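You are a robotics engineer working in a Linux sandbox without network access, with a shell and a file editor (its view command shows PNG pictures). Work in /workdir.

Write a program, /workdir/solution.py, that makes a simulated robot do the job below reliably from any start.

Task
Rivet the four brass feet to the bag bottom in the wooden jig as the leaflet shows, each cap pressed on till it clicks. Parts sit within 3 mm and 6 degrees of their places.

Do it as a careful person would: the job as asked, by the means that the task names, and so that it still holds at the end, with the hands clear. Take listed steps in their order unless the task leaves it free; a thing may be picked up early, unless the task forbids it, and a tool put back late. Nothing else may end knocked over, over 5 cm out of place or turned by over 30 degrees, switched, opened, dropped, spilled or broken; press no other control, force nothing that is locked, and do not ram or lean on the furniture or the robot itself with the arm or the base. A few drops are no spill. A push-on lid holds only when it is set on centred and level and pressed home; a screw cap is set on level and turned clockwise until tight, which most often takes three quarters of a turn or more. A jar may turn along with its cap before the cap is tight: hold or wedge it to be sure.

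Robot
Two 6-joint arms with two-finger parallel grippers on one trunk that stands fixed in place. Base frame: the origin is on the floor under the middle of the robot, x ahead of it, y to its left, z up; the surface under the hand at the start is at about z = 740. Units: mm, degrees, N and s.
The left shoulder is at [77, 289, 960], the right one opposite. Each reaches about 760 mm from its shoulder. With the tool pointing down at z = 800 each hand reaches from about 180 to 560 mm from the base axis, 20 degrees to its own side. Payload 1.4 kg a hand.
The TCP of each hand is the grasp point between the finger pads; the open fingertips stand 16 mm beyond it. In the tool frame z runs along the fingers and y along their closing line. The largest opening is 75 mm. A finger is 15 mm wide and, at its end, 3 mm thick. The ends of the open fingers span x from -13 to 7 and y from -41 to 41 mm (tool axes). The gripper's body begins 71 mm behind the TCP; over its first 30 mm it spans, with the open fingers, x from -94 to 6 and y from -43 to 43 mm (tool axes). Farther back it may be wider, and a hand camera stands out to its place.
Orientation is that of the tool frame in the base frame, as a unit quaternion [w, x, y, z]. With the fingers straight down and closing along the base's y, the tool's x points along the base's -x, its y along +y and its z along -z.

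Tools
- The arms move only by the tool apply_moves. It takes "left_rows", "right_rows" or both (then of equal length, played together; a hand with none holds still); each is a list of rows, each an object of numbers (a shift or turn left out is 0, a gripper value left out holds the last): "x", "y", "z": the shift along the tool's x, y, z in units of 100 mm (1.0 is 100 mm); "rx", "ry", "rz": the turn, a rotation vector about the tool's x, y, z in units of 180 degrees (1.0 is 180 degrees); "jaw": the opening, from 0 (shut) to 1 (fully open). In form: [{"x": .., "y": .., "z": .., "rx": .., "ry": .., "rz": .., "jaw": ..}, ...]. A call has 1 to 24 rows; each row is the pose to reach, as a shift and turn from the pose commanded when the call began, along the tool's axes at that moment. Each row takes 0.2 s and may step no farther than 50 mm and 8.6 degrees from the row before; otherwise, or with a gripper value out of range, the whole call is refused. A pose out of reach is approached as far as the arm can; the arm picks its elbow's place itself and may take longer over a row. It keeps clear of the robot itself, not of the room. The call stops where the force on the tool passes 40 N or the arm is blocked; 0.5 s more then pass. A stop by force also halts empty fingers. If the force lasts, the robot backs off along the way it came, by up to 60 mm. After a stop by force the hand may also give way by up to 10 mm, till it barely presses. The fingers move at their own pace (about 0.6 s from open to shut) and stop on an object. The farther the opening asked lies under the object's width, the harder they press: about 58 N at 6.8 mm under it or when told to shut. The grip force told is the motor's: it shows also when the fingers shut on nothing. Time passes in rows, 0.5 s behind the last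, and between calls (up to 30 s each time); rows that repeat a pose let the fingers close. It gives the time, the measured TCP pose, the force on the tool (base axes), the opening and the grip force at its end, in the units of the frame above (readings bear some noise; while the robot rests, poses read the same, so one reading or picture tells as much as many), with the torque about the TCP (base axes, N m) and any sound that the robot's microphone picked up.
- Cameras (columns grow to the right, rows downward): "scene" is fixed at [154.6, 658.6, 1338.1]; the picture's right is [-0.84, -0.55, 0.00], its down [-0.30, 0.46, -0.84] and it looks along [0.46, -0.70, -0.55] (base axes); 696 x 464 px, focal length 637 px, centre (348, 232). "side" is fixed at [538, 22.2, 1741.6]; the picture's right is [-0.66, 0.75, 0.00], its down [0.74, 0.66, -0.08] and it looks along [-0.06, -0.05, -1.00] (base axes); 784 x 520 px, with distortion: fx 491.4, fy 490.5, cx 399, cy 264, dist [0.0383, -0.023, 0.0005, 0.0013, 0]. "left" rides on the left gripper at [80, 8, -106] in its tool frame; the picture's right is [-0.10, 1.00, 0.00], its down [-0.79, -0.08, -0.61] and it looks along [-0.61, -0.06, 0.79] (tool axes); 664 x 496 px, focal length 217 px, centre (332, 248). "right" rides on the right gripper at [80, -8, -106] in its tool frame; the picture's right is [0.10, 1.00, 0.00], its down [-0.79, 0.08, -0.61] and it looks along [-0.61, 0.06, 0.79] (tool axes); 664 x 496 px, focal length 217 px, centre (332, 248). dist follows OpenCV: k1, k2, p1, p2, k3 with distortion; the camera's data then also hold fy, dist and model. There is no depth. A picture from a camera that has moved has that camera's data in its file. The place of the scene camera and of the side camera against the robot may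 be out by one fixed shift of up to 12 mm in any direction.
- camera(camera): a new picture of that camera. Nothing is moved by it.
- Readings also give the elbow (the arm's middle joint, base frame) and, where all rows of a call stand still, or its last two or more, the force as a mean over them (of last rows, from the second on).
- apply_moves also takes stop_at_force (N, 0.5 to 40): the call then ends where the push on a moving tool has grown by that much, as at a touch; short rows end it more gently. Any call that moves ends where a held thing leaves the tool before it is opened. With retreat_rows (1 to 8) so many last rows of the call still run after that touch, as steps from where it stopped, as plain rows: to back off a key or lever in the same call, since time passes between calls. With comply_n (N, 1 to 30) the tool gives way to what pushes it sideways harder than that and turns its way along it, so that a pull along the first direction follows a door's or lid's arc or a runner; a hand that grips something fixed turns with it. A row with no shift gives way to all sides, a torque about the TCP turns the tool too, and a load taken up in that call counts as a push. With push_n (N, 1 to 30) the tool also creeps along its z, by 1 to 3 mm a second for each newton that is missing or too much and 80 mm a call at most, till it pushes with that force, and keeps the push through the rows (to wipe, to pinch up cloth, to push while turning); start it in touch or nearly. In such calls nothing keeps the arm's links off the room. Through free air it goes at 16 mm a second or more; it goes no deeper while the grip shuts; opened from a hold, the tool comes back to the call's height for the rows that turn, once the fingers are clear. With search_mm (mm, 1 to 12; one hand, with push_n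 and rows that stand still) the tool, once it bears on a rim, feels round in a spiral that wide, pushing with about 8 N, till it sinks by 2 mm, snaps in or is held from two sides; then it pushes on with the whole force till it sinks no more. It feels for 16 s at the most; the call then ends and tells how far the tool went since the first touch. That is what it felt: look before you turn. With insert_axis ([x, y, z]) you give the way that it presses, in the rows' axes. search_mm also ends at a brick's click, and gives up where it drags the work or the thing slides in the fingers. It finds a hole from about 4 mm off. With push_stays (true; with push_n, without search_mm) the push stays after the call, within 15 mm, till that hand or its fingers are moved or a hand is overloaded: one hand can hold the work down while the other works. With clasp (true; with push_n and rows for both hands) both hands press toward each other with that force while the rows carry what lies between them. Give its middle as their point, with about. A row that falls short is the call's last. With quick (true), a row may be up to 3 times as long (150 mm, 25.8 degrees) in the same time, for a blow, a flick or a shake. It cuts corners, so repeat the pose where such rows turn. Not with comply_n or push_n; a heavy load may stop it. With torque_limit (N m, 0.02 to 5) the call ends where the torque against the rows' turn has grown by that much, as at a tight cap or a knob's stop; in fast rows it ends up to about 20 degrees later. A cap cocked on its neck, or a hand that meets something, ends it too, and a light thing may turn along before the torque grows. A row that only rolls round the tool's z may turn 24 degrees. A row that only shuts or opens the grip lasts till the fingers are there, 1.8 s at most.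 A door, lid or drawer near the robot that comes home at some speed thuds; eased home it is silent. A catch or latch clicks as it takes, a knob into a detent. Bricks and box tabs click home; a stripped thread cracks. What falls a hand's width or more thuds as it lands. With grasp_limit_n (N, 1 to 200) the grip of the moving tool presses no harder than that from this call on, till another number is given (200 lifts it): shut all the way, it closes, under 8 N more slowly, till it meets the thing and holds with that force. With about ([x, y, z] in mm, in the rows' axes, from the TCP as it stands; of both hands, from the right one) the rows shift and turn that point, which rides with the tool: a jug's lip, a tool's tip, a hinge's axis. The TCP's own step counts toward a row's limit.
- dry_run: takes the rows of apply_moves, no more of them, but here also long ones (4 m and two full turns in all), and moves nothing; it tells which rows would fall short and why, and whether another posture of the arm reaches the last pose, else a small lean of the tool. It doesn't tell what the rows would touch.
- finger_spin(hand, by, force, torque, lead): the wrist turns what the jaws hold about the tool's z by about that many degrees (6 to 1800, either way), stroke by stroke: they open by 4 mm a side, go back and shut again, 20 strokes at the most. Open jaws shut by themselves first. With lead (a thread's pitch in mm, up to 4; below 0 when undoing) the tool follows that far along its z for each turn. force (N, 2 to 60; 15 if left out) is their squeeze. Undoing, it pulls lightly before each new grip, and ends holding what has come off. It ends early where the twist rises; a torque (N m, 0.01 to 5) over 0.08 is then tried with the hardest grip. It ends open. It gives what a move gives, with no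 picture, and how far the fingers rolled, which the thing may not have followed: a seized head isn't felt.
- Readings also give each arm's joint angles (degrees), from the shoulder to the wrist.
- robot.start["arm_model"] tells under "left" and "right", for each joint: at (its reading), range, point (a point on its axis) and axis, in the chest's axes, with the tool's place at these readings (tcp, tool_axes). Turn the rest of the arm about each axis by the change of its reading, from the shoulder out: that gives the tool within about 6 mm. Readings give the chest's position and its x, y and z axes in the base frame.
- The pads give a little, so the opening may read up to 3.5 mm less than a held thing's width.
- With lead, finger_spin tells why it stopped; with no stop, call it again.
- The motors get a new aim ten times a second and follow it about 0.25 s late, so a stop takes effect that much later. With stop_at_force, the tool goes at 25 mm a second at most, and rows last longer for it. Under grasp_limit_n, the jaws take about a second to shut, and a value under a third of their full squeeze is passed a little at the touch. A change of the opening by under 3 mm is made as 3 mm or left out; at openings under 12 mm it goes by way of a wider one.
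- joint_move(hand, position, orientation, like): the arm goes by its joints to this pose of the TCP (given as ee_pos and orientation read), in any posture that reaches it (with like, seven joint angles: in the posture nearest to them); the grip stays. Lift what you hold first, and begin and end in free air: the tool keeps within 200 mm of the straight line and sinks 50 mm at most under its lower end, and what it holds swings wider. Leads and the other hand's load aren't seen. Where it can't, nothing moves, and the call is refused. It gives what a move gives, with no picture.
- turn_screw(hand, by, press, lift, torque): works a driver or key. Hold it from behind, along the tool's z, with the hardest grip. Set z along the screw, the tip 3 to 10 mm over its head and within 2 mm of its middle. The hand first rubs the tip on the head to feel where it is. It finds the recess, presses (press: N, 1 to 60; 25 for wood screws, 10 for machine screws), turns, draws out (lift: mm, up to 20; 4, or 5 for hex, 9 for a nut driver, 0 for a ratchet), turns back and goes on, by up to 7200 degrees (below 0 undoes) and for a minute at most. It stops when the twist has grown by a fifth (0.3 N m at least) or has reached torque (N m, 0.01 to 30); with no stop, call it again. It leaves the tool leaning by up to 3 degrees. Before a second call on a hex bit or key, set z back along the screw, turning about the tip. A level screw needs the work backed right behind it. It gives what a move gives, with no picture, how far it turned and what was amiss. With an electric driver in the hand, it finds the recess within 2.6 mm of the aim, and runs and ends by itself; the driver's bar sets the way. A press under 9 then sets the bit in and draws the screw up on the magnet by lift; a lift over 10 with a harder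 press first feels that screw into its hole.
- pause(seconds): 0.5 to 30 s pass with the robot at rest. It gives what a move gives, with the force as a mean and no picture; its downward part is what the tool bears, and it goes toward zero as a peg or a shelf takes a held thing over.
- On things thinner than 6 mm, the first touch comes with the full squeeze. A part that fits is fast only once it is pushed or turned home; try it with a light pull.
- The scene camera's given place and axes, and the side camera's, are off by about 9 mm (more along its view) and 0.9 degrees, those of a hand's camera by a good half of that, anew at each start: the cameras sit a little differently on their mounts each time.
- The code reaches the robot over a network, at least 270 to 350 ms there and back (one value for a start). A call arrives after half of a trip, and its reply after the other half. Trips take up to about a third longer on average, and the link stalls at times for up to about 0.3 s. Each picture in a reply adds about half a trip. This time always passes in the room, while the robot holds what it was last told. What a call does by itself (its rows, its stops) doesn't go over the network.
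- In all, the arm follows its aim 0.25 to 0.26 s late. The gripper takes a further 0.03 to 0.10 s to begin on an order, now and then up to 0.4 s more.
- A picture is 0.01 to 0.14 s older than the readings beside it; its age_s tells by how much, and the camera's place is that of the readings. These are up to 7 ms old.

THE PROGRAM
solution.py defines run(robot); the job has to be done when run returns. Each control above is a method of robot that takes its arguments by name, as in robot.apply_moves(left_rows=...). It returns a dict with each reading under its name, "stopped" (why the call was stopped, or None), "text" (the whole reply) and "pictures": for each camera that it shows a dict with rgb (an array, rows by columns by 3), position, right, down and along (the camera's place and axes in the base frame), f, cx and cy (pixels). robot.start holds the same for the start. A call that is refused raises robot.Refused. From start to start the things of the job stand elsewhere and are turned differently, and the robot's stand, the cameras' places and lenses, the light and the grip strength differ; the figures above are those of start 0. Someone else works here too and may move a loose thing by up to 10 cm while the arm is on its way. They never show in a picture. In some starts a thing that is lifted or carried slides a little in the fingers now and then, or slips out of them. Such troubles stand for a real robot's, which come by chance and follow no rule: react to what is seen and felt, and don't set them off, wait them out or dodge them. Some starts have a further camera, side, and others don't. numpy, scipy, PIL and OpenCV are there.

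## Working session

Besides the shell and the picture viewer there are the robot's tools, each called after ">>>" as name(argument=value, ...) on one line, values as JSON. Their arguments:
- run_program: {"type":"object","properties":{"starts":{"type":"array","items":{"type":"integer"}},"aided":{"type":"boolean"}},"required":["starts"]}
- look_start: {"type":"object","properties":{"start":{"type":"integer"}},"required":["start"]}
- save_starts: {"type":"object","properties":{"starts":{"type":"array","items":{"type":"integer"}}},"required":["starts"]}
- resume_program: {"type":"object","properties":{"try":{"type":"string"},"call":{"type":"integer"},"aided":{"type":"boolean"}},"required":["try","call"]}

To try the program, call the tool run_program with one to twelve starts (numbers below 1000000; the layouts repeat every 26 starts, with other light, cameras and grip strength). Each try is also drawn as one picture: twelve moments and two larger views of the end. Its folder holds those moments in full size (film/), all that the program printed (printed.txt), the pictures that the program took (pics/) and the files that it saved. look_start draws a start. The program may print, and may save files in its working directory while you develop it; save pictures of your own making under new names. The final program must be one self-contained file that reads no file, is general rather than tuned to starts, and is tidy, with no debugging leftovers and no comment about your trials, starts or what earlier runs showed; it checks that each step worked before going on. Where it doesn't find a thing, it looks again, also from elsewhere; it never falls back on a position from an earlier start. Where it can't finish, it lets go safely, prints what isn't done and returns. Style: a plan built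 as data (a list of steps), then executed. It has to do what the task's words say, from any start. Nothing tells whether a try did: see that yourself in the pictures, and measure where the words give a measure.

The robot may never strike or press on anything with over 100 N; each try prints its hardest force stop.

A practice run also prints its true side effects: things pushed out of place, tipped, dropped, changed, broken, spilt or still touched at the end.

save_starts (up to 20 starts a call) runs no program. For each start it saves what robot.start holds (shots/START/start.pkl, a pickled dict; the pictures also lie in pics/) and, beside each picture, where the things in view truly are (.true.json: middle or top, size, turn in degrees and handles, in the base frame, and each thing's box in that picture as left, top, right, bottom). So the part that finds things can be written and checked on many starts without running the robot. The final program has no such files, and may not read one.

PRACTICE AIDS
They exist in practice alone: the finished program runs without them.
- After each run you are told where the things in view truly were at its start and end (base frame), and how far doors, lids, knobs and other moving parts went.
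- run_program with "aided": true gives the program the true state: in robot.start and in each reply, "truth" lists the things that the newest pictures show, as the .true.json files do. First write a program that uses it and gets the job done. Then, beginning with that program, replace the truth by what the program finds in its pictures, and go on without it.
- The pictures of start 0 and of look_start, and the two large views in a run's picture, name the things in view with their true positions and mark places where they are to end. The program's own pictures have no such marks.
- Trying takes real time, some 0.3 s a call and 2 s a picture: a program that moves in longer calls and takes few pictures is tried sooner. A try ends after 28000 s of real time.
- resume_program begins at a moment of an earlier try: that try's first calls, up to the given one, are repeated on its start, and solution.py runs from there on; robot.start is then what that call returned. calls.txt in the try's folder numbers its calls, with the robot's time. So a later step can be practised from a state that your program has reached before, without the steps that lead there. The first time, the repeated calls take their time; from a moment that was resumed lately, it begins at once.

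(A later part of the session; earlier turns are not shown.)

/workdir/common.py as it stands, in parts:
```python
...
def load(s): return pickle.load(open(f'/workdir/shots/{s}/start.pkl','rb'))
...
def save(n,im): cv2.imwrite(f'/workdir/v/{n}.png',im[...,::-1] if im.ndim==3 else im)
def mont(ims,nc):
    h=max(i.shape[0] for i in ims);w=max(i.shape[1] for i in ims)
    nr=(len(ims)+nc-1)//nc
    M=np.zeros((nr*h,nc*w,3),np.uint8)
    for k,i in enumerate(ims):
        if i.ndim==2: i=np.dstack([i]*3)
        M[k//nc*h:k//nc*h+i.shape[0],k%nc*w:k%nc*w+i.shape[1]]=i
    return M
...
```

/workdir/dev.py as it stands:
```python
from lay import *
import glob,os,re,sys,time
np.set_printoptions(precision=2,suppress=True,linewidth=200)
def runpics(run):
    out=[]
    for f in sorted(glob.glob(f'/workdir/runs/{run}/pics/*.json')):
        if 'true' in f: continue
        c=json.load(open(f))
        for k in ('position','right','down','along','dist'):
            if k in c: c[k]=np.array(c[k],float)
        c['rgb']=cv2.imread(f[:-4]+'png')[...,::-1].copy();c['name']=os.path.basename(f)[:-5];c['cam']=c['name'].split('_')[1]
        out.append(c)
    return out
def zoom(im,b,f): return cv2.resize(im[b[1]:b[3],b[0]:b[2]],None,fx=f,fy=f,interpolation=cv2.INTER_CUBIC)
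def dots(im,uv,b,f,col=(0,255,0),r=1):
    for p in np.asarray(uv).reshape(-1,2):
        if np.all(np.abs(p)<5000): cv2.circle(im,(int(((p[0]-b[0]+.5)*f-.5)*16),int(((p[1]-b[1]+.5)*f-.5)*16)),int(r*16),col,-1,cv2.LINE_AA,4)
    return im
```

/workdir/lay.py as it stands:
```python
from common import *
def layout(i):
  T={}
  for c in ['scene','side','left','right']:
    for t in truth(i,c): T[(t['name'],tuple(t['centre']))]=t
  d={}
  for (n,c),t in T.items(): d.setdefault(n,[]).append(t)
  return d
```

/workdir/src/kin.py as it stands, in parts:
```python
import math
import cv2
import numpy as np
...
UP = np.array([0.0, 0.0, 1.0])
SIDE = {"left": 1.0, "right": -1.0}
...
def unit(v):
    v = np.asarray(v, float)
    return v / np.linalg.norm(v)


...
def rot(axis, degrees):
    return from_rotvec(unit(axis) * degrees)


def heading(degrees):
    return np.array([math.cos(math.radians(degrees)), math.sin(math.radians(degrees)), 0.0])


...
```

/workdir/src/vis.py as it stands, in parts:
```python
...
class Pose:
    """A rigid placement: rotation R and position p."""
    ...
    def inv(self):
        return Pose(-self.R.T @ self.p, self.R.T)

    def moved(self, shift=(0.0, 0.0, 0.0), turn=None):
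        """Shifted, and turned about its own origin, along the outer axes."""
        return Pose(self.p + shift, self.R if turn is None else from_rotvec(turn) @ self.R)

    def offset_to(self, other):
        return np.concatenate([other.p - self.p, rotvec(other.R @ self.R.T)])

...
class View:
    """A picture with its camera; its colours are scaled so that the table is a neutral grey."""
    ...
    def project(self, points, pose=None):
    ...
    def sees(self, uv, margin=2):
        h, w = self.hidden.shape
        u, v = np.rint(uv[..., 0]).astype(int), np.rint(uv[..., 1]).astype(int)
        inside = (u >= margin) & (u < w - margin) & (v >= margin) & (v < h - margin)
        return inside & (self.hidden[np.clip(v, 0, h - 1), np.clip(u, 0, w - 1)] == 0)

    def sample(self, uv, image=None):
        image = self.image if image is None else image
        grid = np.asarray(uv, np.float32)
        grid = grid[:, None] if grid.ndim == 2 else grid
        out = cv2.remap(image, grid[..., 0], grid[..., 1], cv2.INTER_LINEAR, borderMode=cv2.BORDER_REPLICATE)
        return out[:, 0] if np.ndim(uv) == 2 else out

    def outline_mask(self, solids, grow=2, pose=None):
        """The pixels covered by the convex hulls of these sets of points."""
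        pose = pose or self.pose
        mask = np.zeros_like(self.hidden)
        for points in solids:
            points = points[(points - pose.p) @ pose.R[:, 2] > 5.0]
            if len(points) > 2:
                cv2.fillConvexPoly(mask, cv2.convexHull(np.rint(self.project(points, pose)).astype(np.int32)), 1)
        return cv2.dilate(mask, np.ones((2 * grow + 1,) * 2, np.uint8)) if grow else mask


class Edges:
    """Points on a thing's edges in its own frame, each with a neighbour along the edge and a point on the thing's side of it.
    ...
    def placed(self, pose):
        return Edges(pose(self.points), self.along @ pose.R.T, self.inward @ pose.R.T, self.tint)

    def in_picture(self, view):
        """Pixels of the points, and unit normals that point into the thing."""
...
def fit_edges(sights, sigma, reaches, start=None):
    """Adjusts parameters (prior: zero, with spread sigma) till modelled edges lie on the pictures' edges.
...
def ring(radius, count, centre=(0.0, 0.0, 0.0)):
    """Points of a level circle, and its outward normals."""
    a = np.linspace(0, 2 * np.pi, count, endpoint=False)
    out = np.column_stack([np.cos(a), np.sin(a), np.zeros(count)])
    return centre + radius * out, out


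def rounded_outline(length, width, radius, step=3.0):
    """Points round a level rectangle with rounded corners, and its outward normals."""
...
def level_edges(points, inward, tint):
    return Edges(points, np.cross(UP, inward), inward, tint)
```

View /workdir/v/a.png

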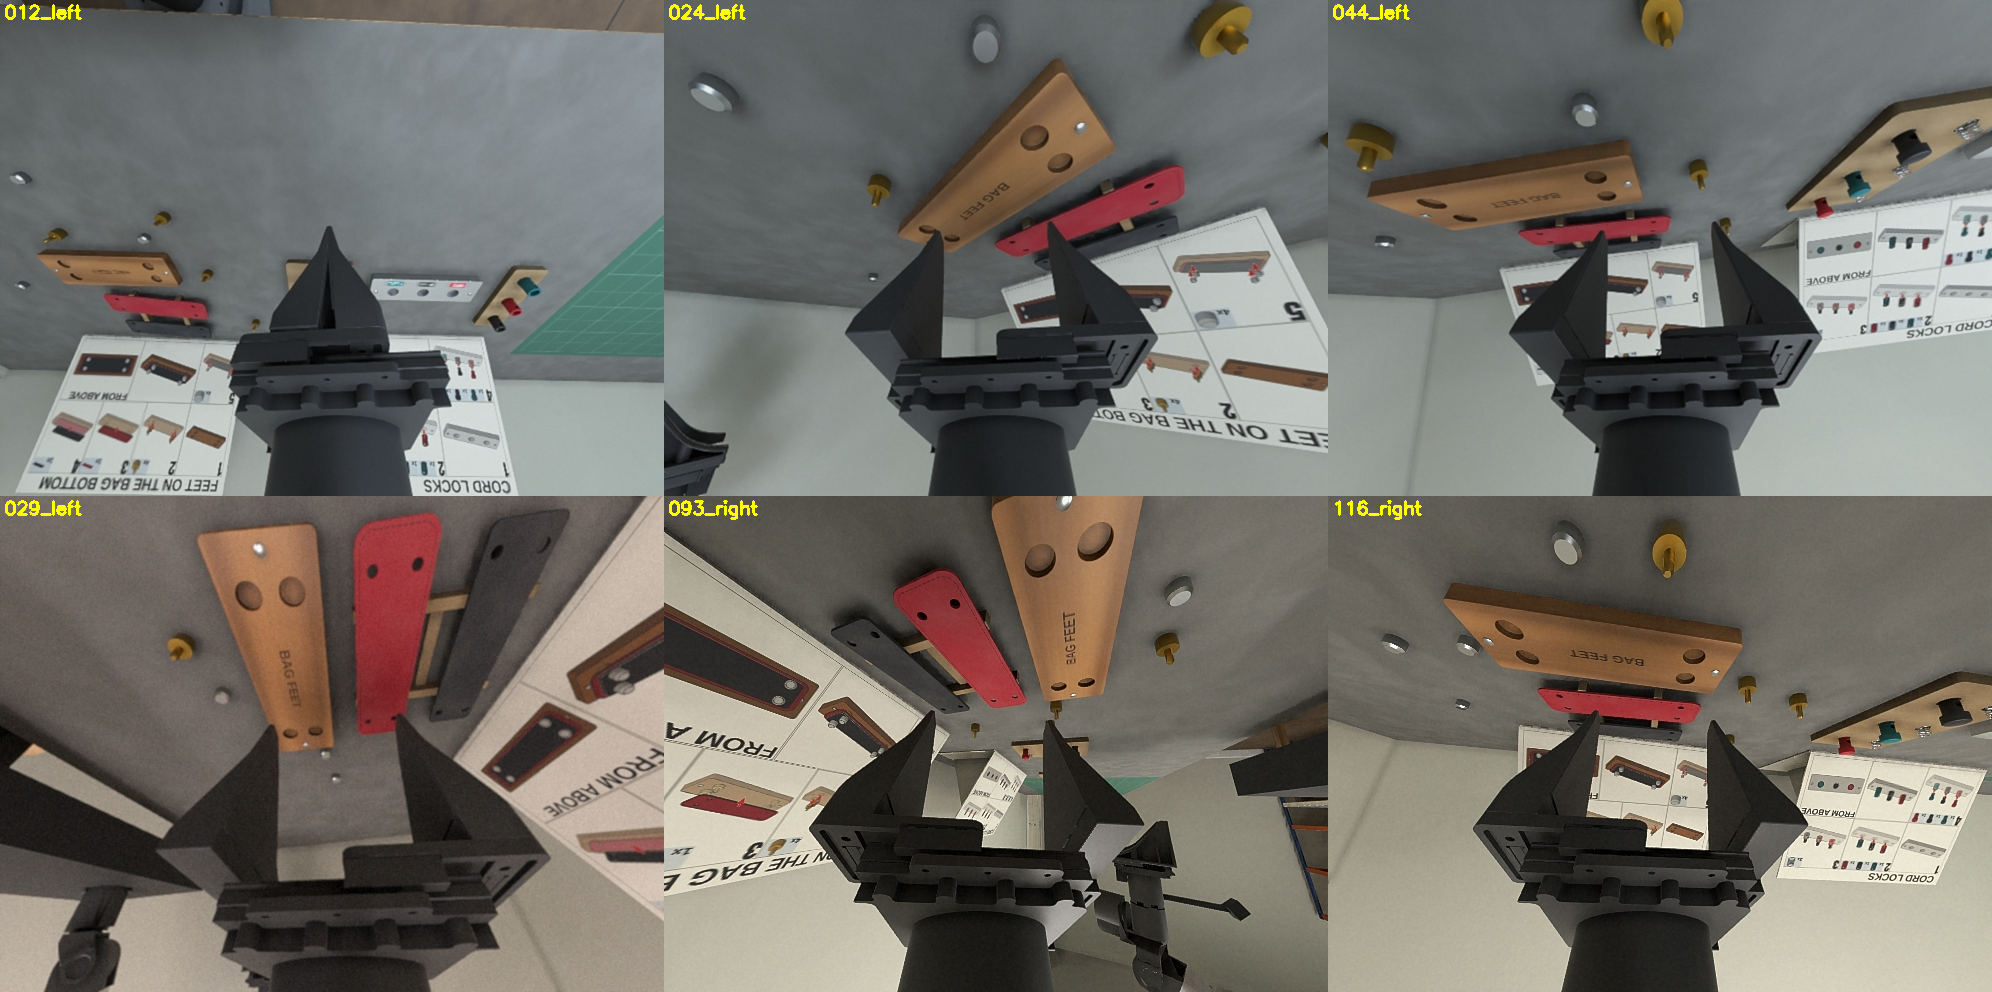

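View /workdir/v/b.png

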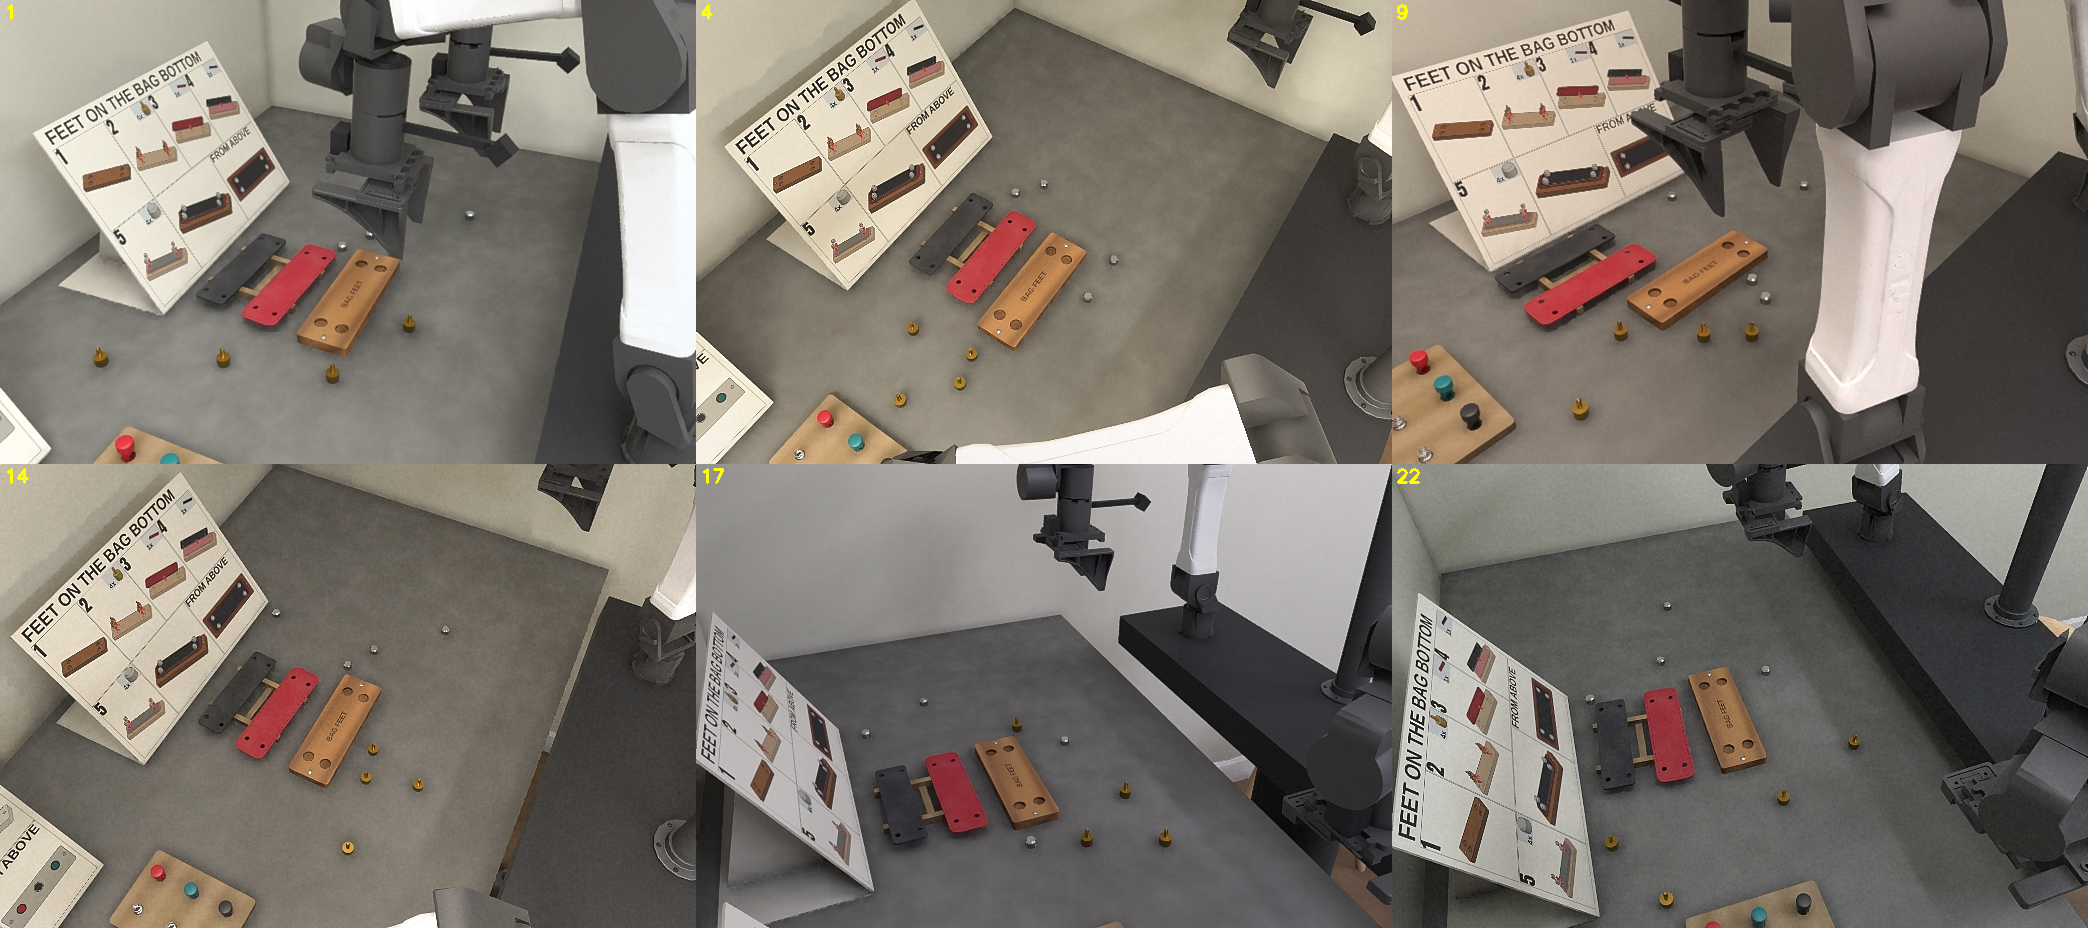

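```bash
cd /workdir && tail -45 solution.py; python -c "
import pickle,numpy as np
np.set_printoptions(precision=2,suppress=True,linewidth=220)
L=pickle.load(open('runs/005_start3/log.pkl','rb'));print(len(L))
for l in L[:28]: print(l[0],'move',l[4]-l[1],'rest',l[4]-l[3],'cmdstep',l[3]-l[2])
"
```

```text
    if jaw is not None:s.jaw=jaw
    n=int(max(2,np.abs(q1-q0).max()/4,np.linalg.norm(p-s.cp)/25))
    path=[forward(s.h,q0+(q1-q0)*k/n) for k in range(1,n+1)]+[(p,R)]
    while path:
        part,path=path[:20],path[20:]
        rows=[dict(zip(['x','y','z','rx','ry','rz','jaw'],map(float,[*(s.cR.T@(a-s.cp)/100),*(rotvec(s.cR.T@b)/180),s.jaw]))) for a,b in part]
        o=s.r.apply_moves(**{s.h+'_rows':rows});s.take(o);s.cp,s.cR=part[-1]
        if o['stopped']: print('STOP',o['stopped'])
    LOG.append((tag,s.h,p,R,o))
A.jgo=jgo
def okq(q,bend=22): return q is not None and q[2]>FOREARM_BEND+bend and (q>JOINT_LOW+4).all() and (q<JOINT_HIGH-4).all()
def send(a,path):
    rows=[dict(zip(['x','y','z','rx','ry','rz','jaw'],map(float,[*(a.cR.T@(p-a.cp)/100),*(rotvec(a.cR.T@b)/180),a.jaw]))) for p,b in path]
    o=a.r.apply_moves(**{a.h+'_rows':rows});a.take(o);a.cp,a.cR=path[-1];a.q=inverse(a.h,a.p,a.R)
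def run(robot):
    a=A(robot,'left');h='left';rng=np.random.default_rng(0);rec=[]
    p0=np.array([480,80,830.]);R=tool_axes(-25,20);a.jgo(p0,R)
    print(robot.dry_run(left_rows=[{'x':0.0}])['text'][:400])
    for d in ([0,0,0],[3,0,0],[30,0,-10],[0,0,0]):
        q=Rotation.from_matrix(a.cR).as_quat()
        o=robot.joint_move(hand='left',position=list(map(float,p0+d)),orientation=list(map(float,np.roll(q,1))));a.take(o);print(o['t'],a.p-p0-d,a.q-inverse(h,p0+d,R))
    a.q=inverse(h,a.p,a.R)
    for mode in ['int','lag','dither']:
        E=[];lag=np.array([[-.2,-.3,-.3,-.3,-.2,-.3],[.2,.3,.3,.3,.2,.3]]);bias=np.zeros(6)
        for k in range(8):
            p=p0+rng.uniform(-6,6,3);qd=inverse(h,p,R);e=[]
            for it in range(4):
                qc=inverse(h,a.cp,a.cR);q0=a.q.copy();err=qd-q0
                if mode=='int':
                    qn=qd if it==0 else qc+err*.8
                    send(a,[forward(h,qn)]*2)
                elif mode=='lag':
                    side=(err>0).astype(int);qn=np.where(np.abs(err)>.04,qd+lag[side,np.arange(6)],qd+lag.mean(0))
                    send(a,[forward(h,qn)]*2)
                    for j in range(6):
                        m=a.q[j]-q0[j]
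                        if abs(m)>.1 or abs(err[j])>.04: lag[side[j],j]+=.5*(qn[j]-a.q[j]-lag[side[j],j])
                else:
                    if it: bias+=err*.8
                    qn=qd+bias;amp=np.array([.5,-.7,.7,.7,.7,.7])
                    send(a,[forward(h,qn+amp*f) for f in (1,1,-.8,-.8,.55,.55,-.35,-.35,0,0)])
                rec.append((mode,q0,qc,qn,a.q.copy()));e.append(np.linalg.norm(a.p-p))
            E.append(e)
        print(mode,np.round(np.mean(E,0),2).tolist(),np.round(np.max(E,0),2).tolist(),lag.round(2).tolist() if mode=='lag' else '')
    pickle.dump(rec,open('log.pkl','wb'))
96
int move [ 0.21  0.13  0.01 -0.44 -0.09  0.2 ] rest [-0.21 -0.55  0.43 -0.01 -0.32 -0.15] cmdstep [ 0.21  1.05 -0.51 -0.54  0.07  0.2 ]
int move [ 0.29  0.61 -0.39 -0.09  0.5  -0.02] rest [-0.09 -0.38  0.38 -0.12 -0.08 -0.3 ] cmdstep [ 0.17  0.44 -0.34  0.01  0.26  0.12]
int move [-0.1   0.06 -0.13  0.01 -0.19  0.3 ] rest [-0.13 -0.27  0.29 -0.19 -0.13 -0.14] cmdstep [-0.06 -0.05 -0.03  0.08 -0.14  0.14]
int move [-0.01 -0.03  0.05 -0.02 -0.   -0.  ] rest [-0.15 -0.2   0.27 -0.28 -0.14 -0.04] cmdstep [ 0.02 -0.1   0.07  0.07  0.01 -0.1 ]
int move [-0.12 -2.65  2.12  0.62 -0.13 -0.46] rest [ 0.15  0.39 -0.5   0.15 -0.05 -0.07] cmdstep [-0.41 -3.24  2.89  0.18 -0.23 -0.43]
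int move [-0.04 -0.1   0.04  0.09  0.16  0.3 ] rest [ 0.22  0.61 -0.86  0.37  0.07  0.18] cmdstep [-0.12 -0.31  0.4  -0.12  0.04  0.05]
int move [-0.19 -0.28  0.68 -0.1  -0.26 -0.14] rest [ 0.11  0.56 -0.54  0.47 -0.11  0.22] cmdstep [-0.08 -0.23  0.36 -0.2  -0.09 -0.18]
int move [-0.1  -0.01 -0.12  0.04  0.12 -0.01] rest [-0.05  0.56 -0.49  0.63 -0.1   0.28] cmdstep [ 0.07 -0.01 -0.18 -0.12  0.12 -0.07]
int move [-0.12  1.31 -2.01  0.1  -0.11 -0.11] rest [-0.01 -0.51  0.17  0.03 -0.04  0.26] cmdstep [-0.17  2.38 -2.67  0.69 -0.18 -0.08]
int move [ 0.02  0.31  0.02 -0.06  0.11 -0.36] rest [ 0.01 -0.6   0.32 -0.    0.03  0.1 ] cmdstep [ 0.01  0.41 -0.14 -0.02  0.03 -0.21]
int move [ 0.02  0.08 -0.02 -0.06  0.01  0.02] rest [ 0.04 -0.68  0.45 -0.09  0.09  0.03] cmdstep [-0.01  0.16 -0.15  0.02 -0.05  0.08]
int move [ 0.14  0.31 -0.22 -0.08  0.03  0.02] rest [ 0.21 -0.47  0.37 -0.24  0.17 -0.01] cmdstep [-0.03  0.09 -0.14  0.07 -0.06  0.07]
int move [-0.44  0.82 -0.27 -0.19 -0.1  -0.28] rest [ 0.07 -0.18  0.19  0.32  0.11 -0.03] cmdstep [-0.31  0.53 -0.09 -0.75 -0.04 -0.27]
int move [-0.03  0.03 -0.08 -0.43  0.01  0.05] rest [ 0.1  -0.29  0.26  0.15  0.21 -0.  ] cmdstep [-0.06  0.14 -0.15 -0.26 -0.09  0.02]
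int move [-0.01  0.02 -0.03  0.01 -0.   -0.01] rest [ 0.12 -0.4   0.31  0.08  0.3   0.01] cmdstep [-0.03  0.12 -0.09  0.09 -0.1  -0.02]
int move [-0.17 -0.12  0.25 -0.33 -0.34  0.  ] rest [-0.02 -0.62  0.62 -0.33  0.06  0.03] cmdstep [-0.03  0.11 -0.06  0.08 -0.09 -0.01]
int move [ 1.08  0.04 -1.88  2.26  0.51  1.02] rest [-0.14 -0.32  0.73 -0.36 -0.09  0.02] cmdstep [ 1.2  -0.27 -1.99  2.29  0.65  1.03]
int move [ 0.09  0.12 -0.77  0.42  0.07 -0.07] rest [-0.17 -0.45  0.53 -0.23 -0.09 -0.04] cmdstep [ 0.11  0.25 -0.58  0.29  0.07 -0.01]
int move [ 0.02  0.16 -0.06 -0.1   0.01  0.01] rest [-0.2  -0.44  0.43 -0.28 -0.1  -0.06] cmdstep [ 0.05  0.15  0.04 -0.05  0.02  0.04]
int move [ 0.16  0.32 -0.5   0.44  0.08  0.03] rest [-0.08 -0.15 -0.16  0.13 -0.03 -0.06] cmdstep [0.03 0.03 0.09 0.03 0.01 0.03]
int move [-0.43 -2.21  5.18 -2.37 -0.16 -0.24] rest [ 0.31  0.53 -0.25  0.41  0.12  0.35] cmdstep [-0.82 -2.89  5.27 -2.64 -0.31 -0.64]
int move [-0.32 -0.42  0.29 -0.37 -0.08 -0.22] rest [ 0.23  0.53 -0.16  0.36  0.14  0.4 ] cmdstep [-0.24 -0.42  0.2  -0.32 -0.1  -0.28]
int move [-0.01 -0.29  0.21 -0.5  -0.03 -0.37] rest [ 0.21  0.33  0.09 -0.12  0.14  0.12] cmdstep [ 0.01 -0.09 -0.04 -0.03 -0.03 -0.1 ]
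int move [ 0.19 -0.04 -0.47  0.6   0.01  0.05] rest [ 0.38  0.16 -0.17  0.11  0.16 -0.02] cmdstep [ 0.02  0.14 -0.2   0.38 -0.01  0.2 ]
int move [ 0.28  1.32 -0.7  -0.38  0.06  0.41] rest [-0.05 -0.22 -0.1   0.26 -0.09 -0.26] cmdstep [ 0.71  1.7  -0.77 -0.53  0.31  0.65]
int move [ 0.01  0.04  0.02 -0.06  0.    0.01] rest [-0.08 -0.35 -0.17  0.4  -0.15 -0.46] cmdstep [ 0.04  0.18  0.08 -0.21  0.07  0.21]
int move [ 0.01 -0.03  0.68 -0.79  0.01  0.48] rest [-0.11 -0.53  0.45 -0.23 -0.21 -0.17] cmdstep [ 0.03  0.14  0.07 -0.15  0.07  0.2 ]
int move [-0.08  0.25 -0.59  0.67 -0.12 -0.06] rest [-0.22 -0.44  0.34 -0.04 -0.39 -0.04] cmdstep [ 0.03  0.17 -0.48  0.48  0.06 -0.19]
```

```bash
cd /workdir && cat > src/things.py <<'EOF'
ANY, DARK = (0.0, 0.0, 0.0), (-0.33, -0.33, -0.33)
WOOD, RED, BRASS = (0.8, 0.0, -0.8), (0.7, -0.7, 0.0), (0.0, 0.3, -0.9)
HOLES = np.array([(x, y, 0.0) for y in (16.0, -16.0) for x in (75.0, -75.0)])


class Slab:
    """An upright prism whose outline is a rounded rectangle or a circle."""

    def __init__(self, length, width, radius, bottom, top, x=0.0, y=0.0):
        self.half, self.radius = np.array([length, width]) / 2, radius
        self.bottom, self.top, self.at = bottom, top, np.array([x, y, 0.0])
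        self.round = length == width == 2 * radius
        self.outline, self.out = ring(radius, 12 + 2 * int(radius)) if self.round else rounded_outline(length, width, radius)
        self.outline = self.outline + self.at

    def distance(self, points):
        flat = np.abs(points[..., :2] - self.at[:2]) - self.half + self.radius
        across = np.linalg.norm(np.maximum(flat, 0), axis=-1) + np.minimum(flat.max(axis=-1), 0) - self.radius
        along = np.maximum(self.bottom - points[..., 2], points[..., 2] - self.top)
        return np.hypot(np.maximum(across, 0), np.maximum(along, 0)) + np.minimum(np.maximum(across, along), 0)

    def corners(self):
        return np.vstack([self.outline + UP * self.bottom, self.outline + UP * self.top])

    def facing(self, eye):
        """How squarely the wall at each outline point faces the eye."""
        sight = eye - self.outline - UP * self.top
        return np.sum(sight * self.out, axis=1) / np.linalg.norm(sight, axis=1)

    def silhouette(self, eye, tint):
        wall, along = self.facing(eye) > 0, np.cross(UP, self.out)
        top = Edges(self.outline + UP * self.top, along, np.where(wall[:, None], -UP, -self.out), tint)
        bottom = Edges(self.outline + UP * self.bottom, along, np.where(wall[:, None], UP, -self.out), tint)
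        edges = top[wall != (eye[2] > self.top)] + bottom[wall != (eye[2] < self.bottom)]
        sight = (eye - self.at)[:2]
        if self.round and np.linalg.norm(sight) > 3 * self.radius:
            heights = np.arange(self.bottom + 1.0, self.top - 0.5, 1.2 * np.linalg.norm(eye) / np.linalg.norm(sight))
            for side in (1.0, -1.0):
                out = heading(math.degrees(math.atan2(sight[1], sight[0]) + side * math.acos(self.radius / np.linalg.norm(sight))))
                edges = edges + Edges(self.at + self.radius * out + np.outer(heights, UP), UP, -out, tint)
        return edges


def disc(radius, bottom, top):
    return Slab(2 * radius, 2 * radius, radius, bottom, top)


class Thing:
    """Something on the table: slabs at a pose."""
    slabs = ()

    def __init__(self, pose, slabs=None):
        self.pose = pose
        self.slabs = slabs or self.slabs
        self.hull = np.vstack([slab.corners() for slab in self.slabs])
        self.extent = np.linalg.norm(self.hull, axis=1).max()

    def distance(self, points, pose=None):
        local = (pose or self.pose).inv()(points)
        return np.min([slab.distance(local) for slab in self.slabs], axis=0)

    @property
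    def tilt(self):
        return math.degrees(math.acos(np.clip(self.pose.R[2, 2], -1, 1)))


class Jig(Thing):
    """Its origin is the middle of its top."""
    name, height, pocket_depth = "jig", 15.0, 5.0
    slabs = (Slab(220.0, 75.7, 5.0, -height, 0.0),)

    def edges(self, eye):
        slab = self.slabs[0]
        edges = level_edges(slab.outline, -slab.out, WOOD)
        base = Edges(slab.outline + UP * slab.bottom, np.cross(UP, slab.out), UP, WOOD)
        edges = edges + base[slab.facing(eye) > 0.3]
        for hole in HOLES:
            edges = edges + level_edges(*ring(9.3, 24, hole), WOOD)
        return edges


class Plate(Thing):
    """Its origin is the middle of its underside."""

    def edges(self, eye):
        return self.slabs[0].silhouette(eye, self.tint)

    @property
    def width(self):
        return 2 * self.slabs[0].half[1]

    @property
    def height(self):
        return self.slabs[0].top


class Panel(Plate):
    name, tint = "red panel", RED
    slabs = (Slab(199.6, 57.6, 12.0, 0.0, 3.0),)


class Stiffener(Plate):
    name, tint = "stiffener", DARK
    slabs = (Slab(184.0, 50.0, 8.0, 0.0, 4.0),)


class Foot(Thing):
    """Its origin is the middle of its sole."""
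    name, shoulder, height = "foot", 14.0, 29.0
    slabs = (disc(9.0, 0.0, shoulder), disc(3.0, shoulder, height - 0.7))

    def edges(self, eye):
        body, post = self.slabs
        rays = unit(eye) * np.arange(1.5, 30.0, 2.0)[:, None]
        sole, shaft = body.silhouette(eye, BRASS), post.silhouette(eye, BRASS)
        return (sole[post.distance(sole.points[:, None] + rays).min(axis=1) > 0.5]
                + shaft[body.distance(shaft.points[:, None] + np.vstack([rays, -rays])).min(axis=1) > 0.5])


class Cap(Thing):
    """Its origin is the middle of its mouth."""
    name, height = "cap", 12.0
    slabs = (disc(8.0, 0.0, 10.0), disc(6.25, 10.0, height))

    def edges(self, eye):
        body, crown = self.slabs
        edges = body.silhouette(eye, ANY)
        edges = edges[crown.distance(edges.points[:, None] + unit(eye) * np.arange(1.0, 8.0)[:, None]).min(axis=1) > 0.3]
        if eye[2] > self.height:
            edges = edges + level_edges(crown.outline + UP * self.height, -crown.out, ANY)
        return edges


def unhidden(points, eye, things):
    """Which points have none of these things at them or in front of them."""
    clear = np.ones(len(points), bool)
    sight = eye - points
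    sight /= np.linalg.norm(sight, axis=1, keepdims=True)
    for thing in things:
        ahead = np.maximum(np.sum((thing.pose.p - points) * sight, axis=1), 0.0)
        near = clear & (np.linalg.norm(points + ahead[:, None] * sight - thing.pose.p, axis=1) < thing.extent + 2.0)
        depth = np.full(near.sum(), 1.0)
        for _ in range(12 if near.any() else 0):
            gap = thing.distance(points[near] + depth[:, None] * sight[near])
            clear[near] &= gap > np.minimum(0.25 * depth - 0.5, 1.0)
            depth += np.maximum(gap, 1.0)
    return clear


def visible_edges(view, thing, others, pose=None):
    """The edges of a thing that the view shows, in the thing's own frame."""
    pose = pose or thing.pose
    edges = thing.edges(pose.inv()(view.pose.p))
    edges = edges[view.sees(view.project(pose(edges.points)))]
    return edges[unhidden(pose(edges.points), view.pose.p, [other for other in others if other is not thing])]


def fit_thing(views, thing, others, sigma, reaches, start=None):
    """The pose near the thing's own at which its edges lie on those of the views, the share met and how many there were."""
    base, count = thing.pose, [0]

    def sights(x):
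        pose = base.moved(x[:3], x[3:])
        seen = [(view, visible_edges(view, thing, others, pose)) for view in views]
        count[0] = sum(len(edges) for _, edges in seen)
        return [(view, edges.placed(pose), lambda y, v=view, e=edges: v.project(base.moved(y[:3], y[3:])(e.points)))
                for view, edges in seen]

    x, _, share = fit_edges(sights, sigma, reaches, start)
    return base.moved(x[:3], x[3:]), share, count[0]


def best_shift(view, thing, others, shifts):
    """Of these shifts of the thing, the one at which the view shows its edges best, and how well (0 to 1)."""
    edges = visible_edges(view, thing, others).placed(thing.pose)
    if len(edges) < 12:
        return np.zeros(3), 0.0
    edges = edges[::1 + len(edges) // 120]
    scores = view.edge_scores(view.project(edges.points + shifts[:, None]), edges.in_picture(view)[1], edges.tint)
    return shifts[scores.argmax()], float(scores.max())


def grid(reach, step, axes=np.eye(3)[:2]):
    """Shifts over a disc of the plane of two axes."""
    ticks = np.arange(-int(reach / step), int(reach / step) + 1) * step
    plane = np.stack(np.meshgrid(ticks, ticks), axis=-1).reshape(-1, 2)
    return plane[np.linalg.norm(plane, axis=1) <= reach] @ axes
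EOF
cat > src/gripper.py <<'EOF'
FULL_OPENING = 75.0
FINGER_FRONT, FINGER_TIP = 6.2, 16.0
FINGER_Z = np.array([16.0, 13.5, 8.0, 0.0, -9.0, -16.0, -24.0, -32.0, -42.0, -62.0])
FINGER_THICK = np.array([2.8, 3.4, 4.6, 6.1, 7.7, 10.4, 13.7, 17.1, 21.3, 30.0])
FINGER_BACK = np.array([-5.0, -8.0, -13.6, -21.4, -29.2, -35.4, -42.4, -49.1, -58.5, -80.0])


def finger_profile(z, values):
    return np.interp(-np.asarray(z, float), -FINGER_Z, values)


def box_points(low, high, step):
    ticks = [np.linspace(a, b, 2 + int((b - a) / step)) for a, b in zip(low, high)]
    points = np.stack(np.meshgrid(*ticks), axis=-1).reshape(-1, 3)
    return points[np.any((points == low) | (points == high), axis=1)]


def finger_points():
    """Points on a finger whose pad lies in the plane y = 0."""
    points = []
    for z in np.concatenate([np.arange(16.0, -20.0, -3.0), np.arange(-20.0, -63.0, -6.0)]):
        back, thick = finger_profile(z, FINGER_BACK), finger_profile(z, FINGER_THICK)
        for share in np.linspace(0.0, 1.0, int(min((FINGER_FRONT - back) / 3.0, 8.0)) + 1):
            x = FINGER_FRONT + share * (back - FINGER_FRONT)
            points += [(x, 0.0, z), (x, thick + share * (3.0 - thick) * 0.7, z)]
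        points += [(FINGER_FRONT, y, z) for y in np.arange(4.0, thick - 2.0, 4.0)]
    return np.array(points)


FINGER = finger_points()
HEEL = box_points((-100.0, 0.0, -72.0), (FINGER_FRONT, 30.0, -62.0), 12.0)
PALM = box_points((-94.0, -43.0, -101.0), (6.0, 43.0, -71.0), 12.0)
MOTOR = np.vstack([ring(33.0, 16, (-44.0, 0.0, z))[0] for z in (-101.0, -130.0, -160.0, -200.0)])
CAMERA_BOOM = np.vstack([np.array([92.0, 0.0, -122.0]) + box_points((-1.0,) * 3, (1.0,) * 3, 1.0) @ rot([0, 1, 0], 38.0) * 13.0,
                         np.linspace((0.0, 0.0, -140.0), (80.0, 0.0, -120.0), 8)])


def gripper_solids(opening):
    """The gripper as convex sets of points in the tool frame."""
    apart = np.array([0.0, opening / 2, 0.0])
    return [(part + apart) * (1.0, side, 1.0) for part in (FINGER, HEEL) for side in (1.0, -1.0)] + [PALM, MOTOR]


def gripper_points(opening):
    return np.vstack(gripper_solids(opening) + [CAMERA_BOOM])


def finger_edges(opening):
    """The fingers' outline as the hand's camera sees it."""
    def front(z):
        return np.column_stack([np.full(len(z), 6.0), opening / 2 + finger_profile(z, FINGER_THICK), z])

    def back(z):
        return np.column_stack([finger_profile(z, FINGER_BACK), opening / 2 + np.interp(-z, (-11, 0, 32), (0.23, 0.66, 2.42)), z])

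    edges = Edges([(6.4, opening / 2 + y, FINGER_TIP) for y in (0.8, 1.0, 1.2)], (0, 1, 0), -UP, DARK)
    for line, z, inward in ((front, np.linspace(13, -41, 36), -1.0), (back, np.linspace(10, -31, 20), 1.0)):
        edges = edges + Edges(line(z), line(z - 0.3) - line(z + 0.3), (0.0, inward, 0.0), DARK)
    return edges + edges.placed(Pose(R=np.diag([1.0, -1.0, 1.0])))


def fit_mount(picture, given, opening):
    """Where the camera sits on the gripper, from the open fingers in its picture: pose, covariance and share of edges met."""
    view, edges = View(picture), finger_edges(opening)
    view.image = 60.0 * np.log(view.image + 15.0)

    def sights(x):
        view.pose = given.moved(x[:3], x[3:])
        return [(view, edges, lambda y: view.project(edges.points, given.moved(y[:3], y[3:])))]

    fits = []
    for depth in (-8.0, 0.0, 8.0):
        view.pose = given.moved(depth * given.R[:, 2])
        shifts = grid(12.0, 0.6, given.R.T[:2])
        scores = view.edge_scores(view.project(edges.points + shifts[:, None]), edges.in_picture(view)[1], edges.tint)
        start = np.concatenate([depth * given.R[:, 2] - shifts[scores.argmax()], np.zeros(3)])
        fits.append(fit_edges(sights, (5.0, 5.0, 5.0, 0.4, 0.4, 0.4), (6, 4, 3, 2), start))
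    x, covariance, share = max(fits, key=lambda fit: fit[2])
    return given.moved(x[:3], x[3:]), covariance, share
EOF
python - <<'EOF'
import re
s=open('/workdir/src/vis.py').read()
s=s.replace('''    def outline_mask(self''','''    @functools.cached_property
    def slopes(self):
        smooth = cv2.GaussianBlur(self.image, (0, 0), 0.8)
        return [np.ascontiguousarray(np.gradient(smooth, axis=axis)) for axis in (1, 0)]

    def edge_scores(self, uv, normal, tint, full=5.0):
        """For each row of pixels, how well edges with these normals show there (0 to 1)."""
        right, down = (self.sample(uv, slope) for slope in self.slopes)
        across = right * normal[:, :1] + down * normal[:, 1:]
        along = right * normal[:, 1:] - down * normal[:, :1]
        tinted = np.sum(across * tint, axis=2) - np.abs(np.sum(along * tint, axis=2))
        plain = np.sqrt(np.mean(across ** 2, axis=2)) - np.sqrt(np.mean(along ** 2, axis=2))
        strength = np.where(tint.any(axis=1), tinted, plain) * self.sees(uv)
        return np.mean(np.tanh(np.maximum(strength, -0.3 * full) / full), axis=1)

    def outline_mask(self''')
open('/workdir/src/vis.py','w').write(s)
s=open('/workdir/src/kin.py').read()
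s=s.replace('import math\n','import functools\nimport math\n\n')
open('/workdir/src/kin.py','w').write(s)
EOF
cat > ld.py <<'EOF'
from dev import *
def srcs(names): return '\n\n'.join(open(f'/workdir/src/{n}.py').read() for n in names if os.path.exists(f'/workdir/src/{n}.py'))
MODS=['kin','vis','things','gripper','arm','bench','reach','job']
for _n in MODS:
    if os.path.exists(f'/workdir/src/{_n}.py'): exec(compile(open(f'/workdir/src/{_n}.py').read(),f'/workdir/src/{_n}.py','exec'))
EOF
cat > t1.py <<'EOF'
from ld import *
def rp(s,h):
    w=s[h+'_orientation'];return Pose(s[h+'_ee_pos'],Rotation.from_quat(w[1:]+w[:1]).as_matrix())
t=time.time();S=[];ims=[]
for i in range(26):
    s=load(i)
    for h in SIDE:
        p=s['pictures'][h];g=rp(s,h).inv()@View(p).given
        m,C,sh=fit_mount(p,g,75.);S.append(sh)
        if i in(0,7,11):
            print(g.offset_to(m),np.sqrt(np.diag(C)))
            if h=='left':
              for j,w in ((4,75),(6,22.5)):
                pp=runpics(f'004_start{i}')[j];v=View(pp,m);k=v.outline_mask(gripper_solids(w),2);im=pp['rgb'].copy()
                im[cv2.morphologyEx(k,cv2.MORPH_GRADIENT,np.ones((2,2),np.uint8))>0]=(0,255,0);ims.append(im[180:])
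print(np.sort(S)[:8],time.time()-t,len(gripper_points(20)));save('a',mont(ims,2))
EOF
python t1.py
```

```text
[ 4.66  1.82 -4.8   0.23  0.26 -0.06] [0.49 0.91 0.65 0.21 0.26 0.32]
[-5.08  2.07 11.91 -0.08 -0.11  0.06] [0.32 0.81 0.49 0.2  0.22 0.3 ]
[ 5.74 -0.55 -1.88  0.07  0.28  0.05] [0.45 0.92 0.63 0.21 0.26 0.32]
[-0.19 -3.25 -5.6  -0.42 -0.22  0.22] [0.44 0.89 0.6  0.21 0.24 0.3 ]
[-5.62 -1.61  9.27  0.08  0.19  0.04] [0.37 0.87 0.53 0.21 0.24 0.32]
[-0.38  2.56 -3.51 -0.2   0.08  0.03] [0.41 0.88 0.57 0.21 0.23 0.3 ]
[0.5  0.91 0.92 0.92 0.92 0.93 0.94 0.94] 7.863724231719971 1278
```

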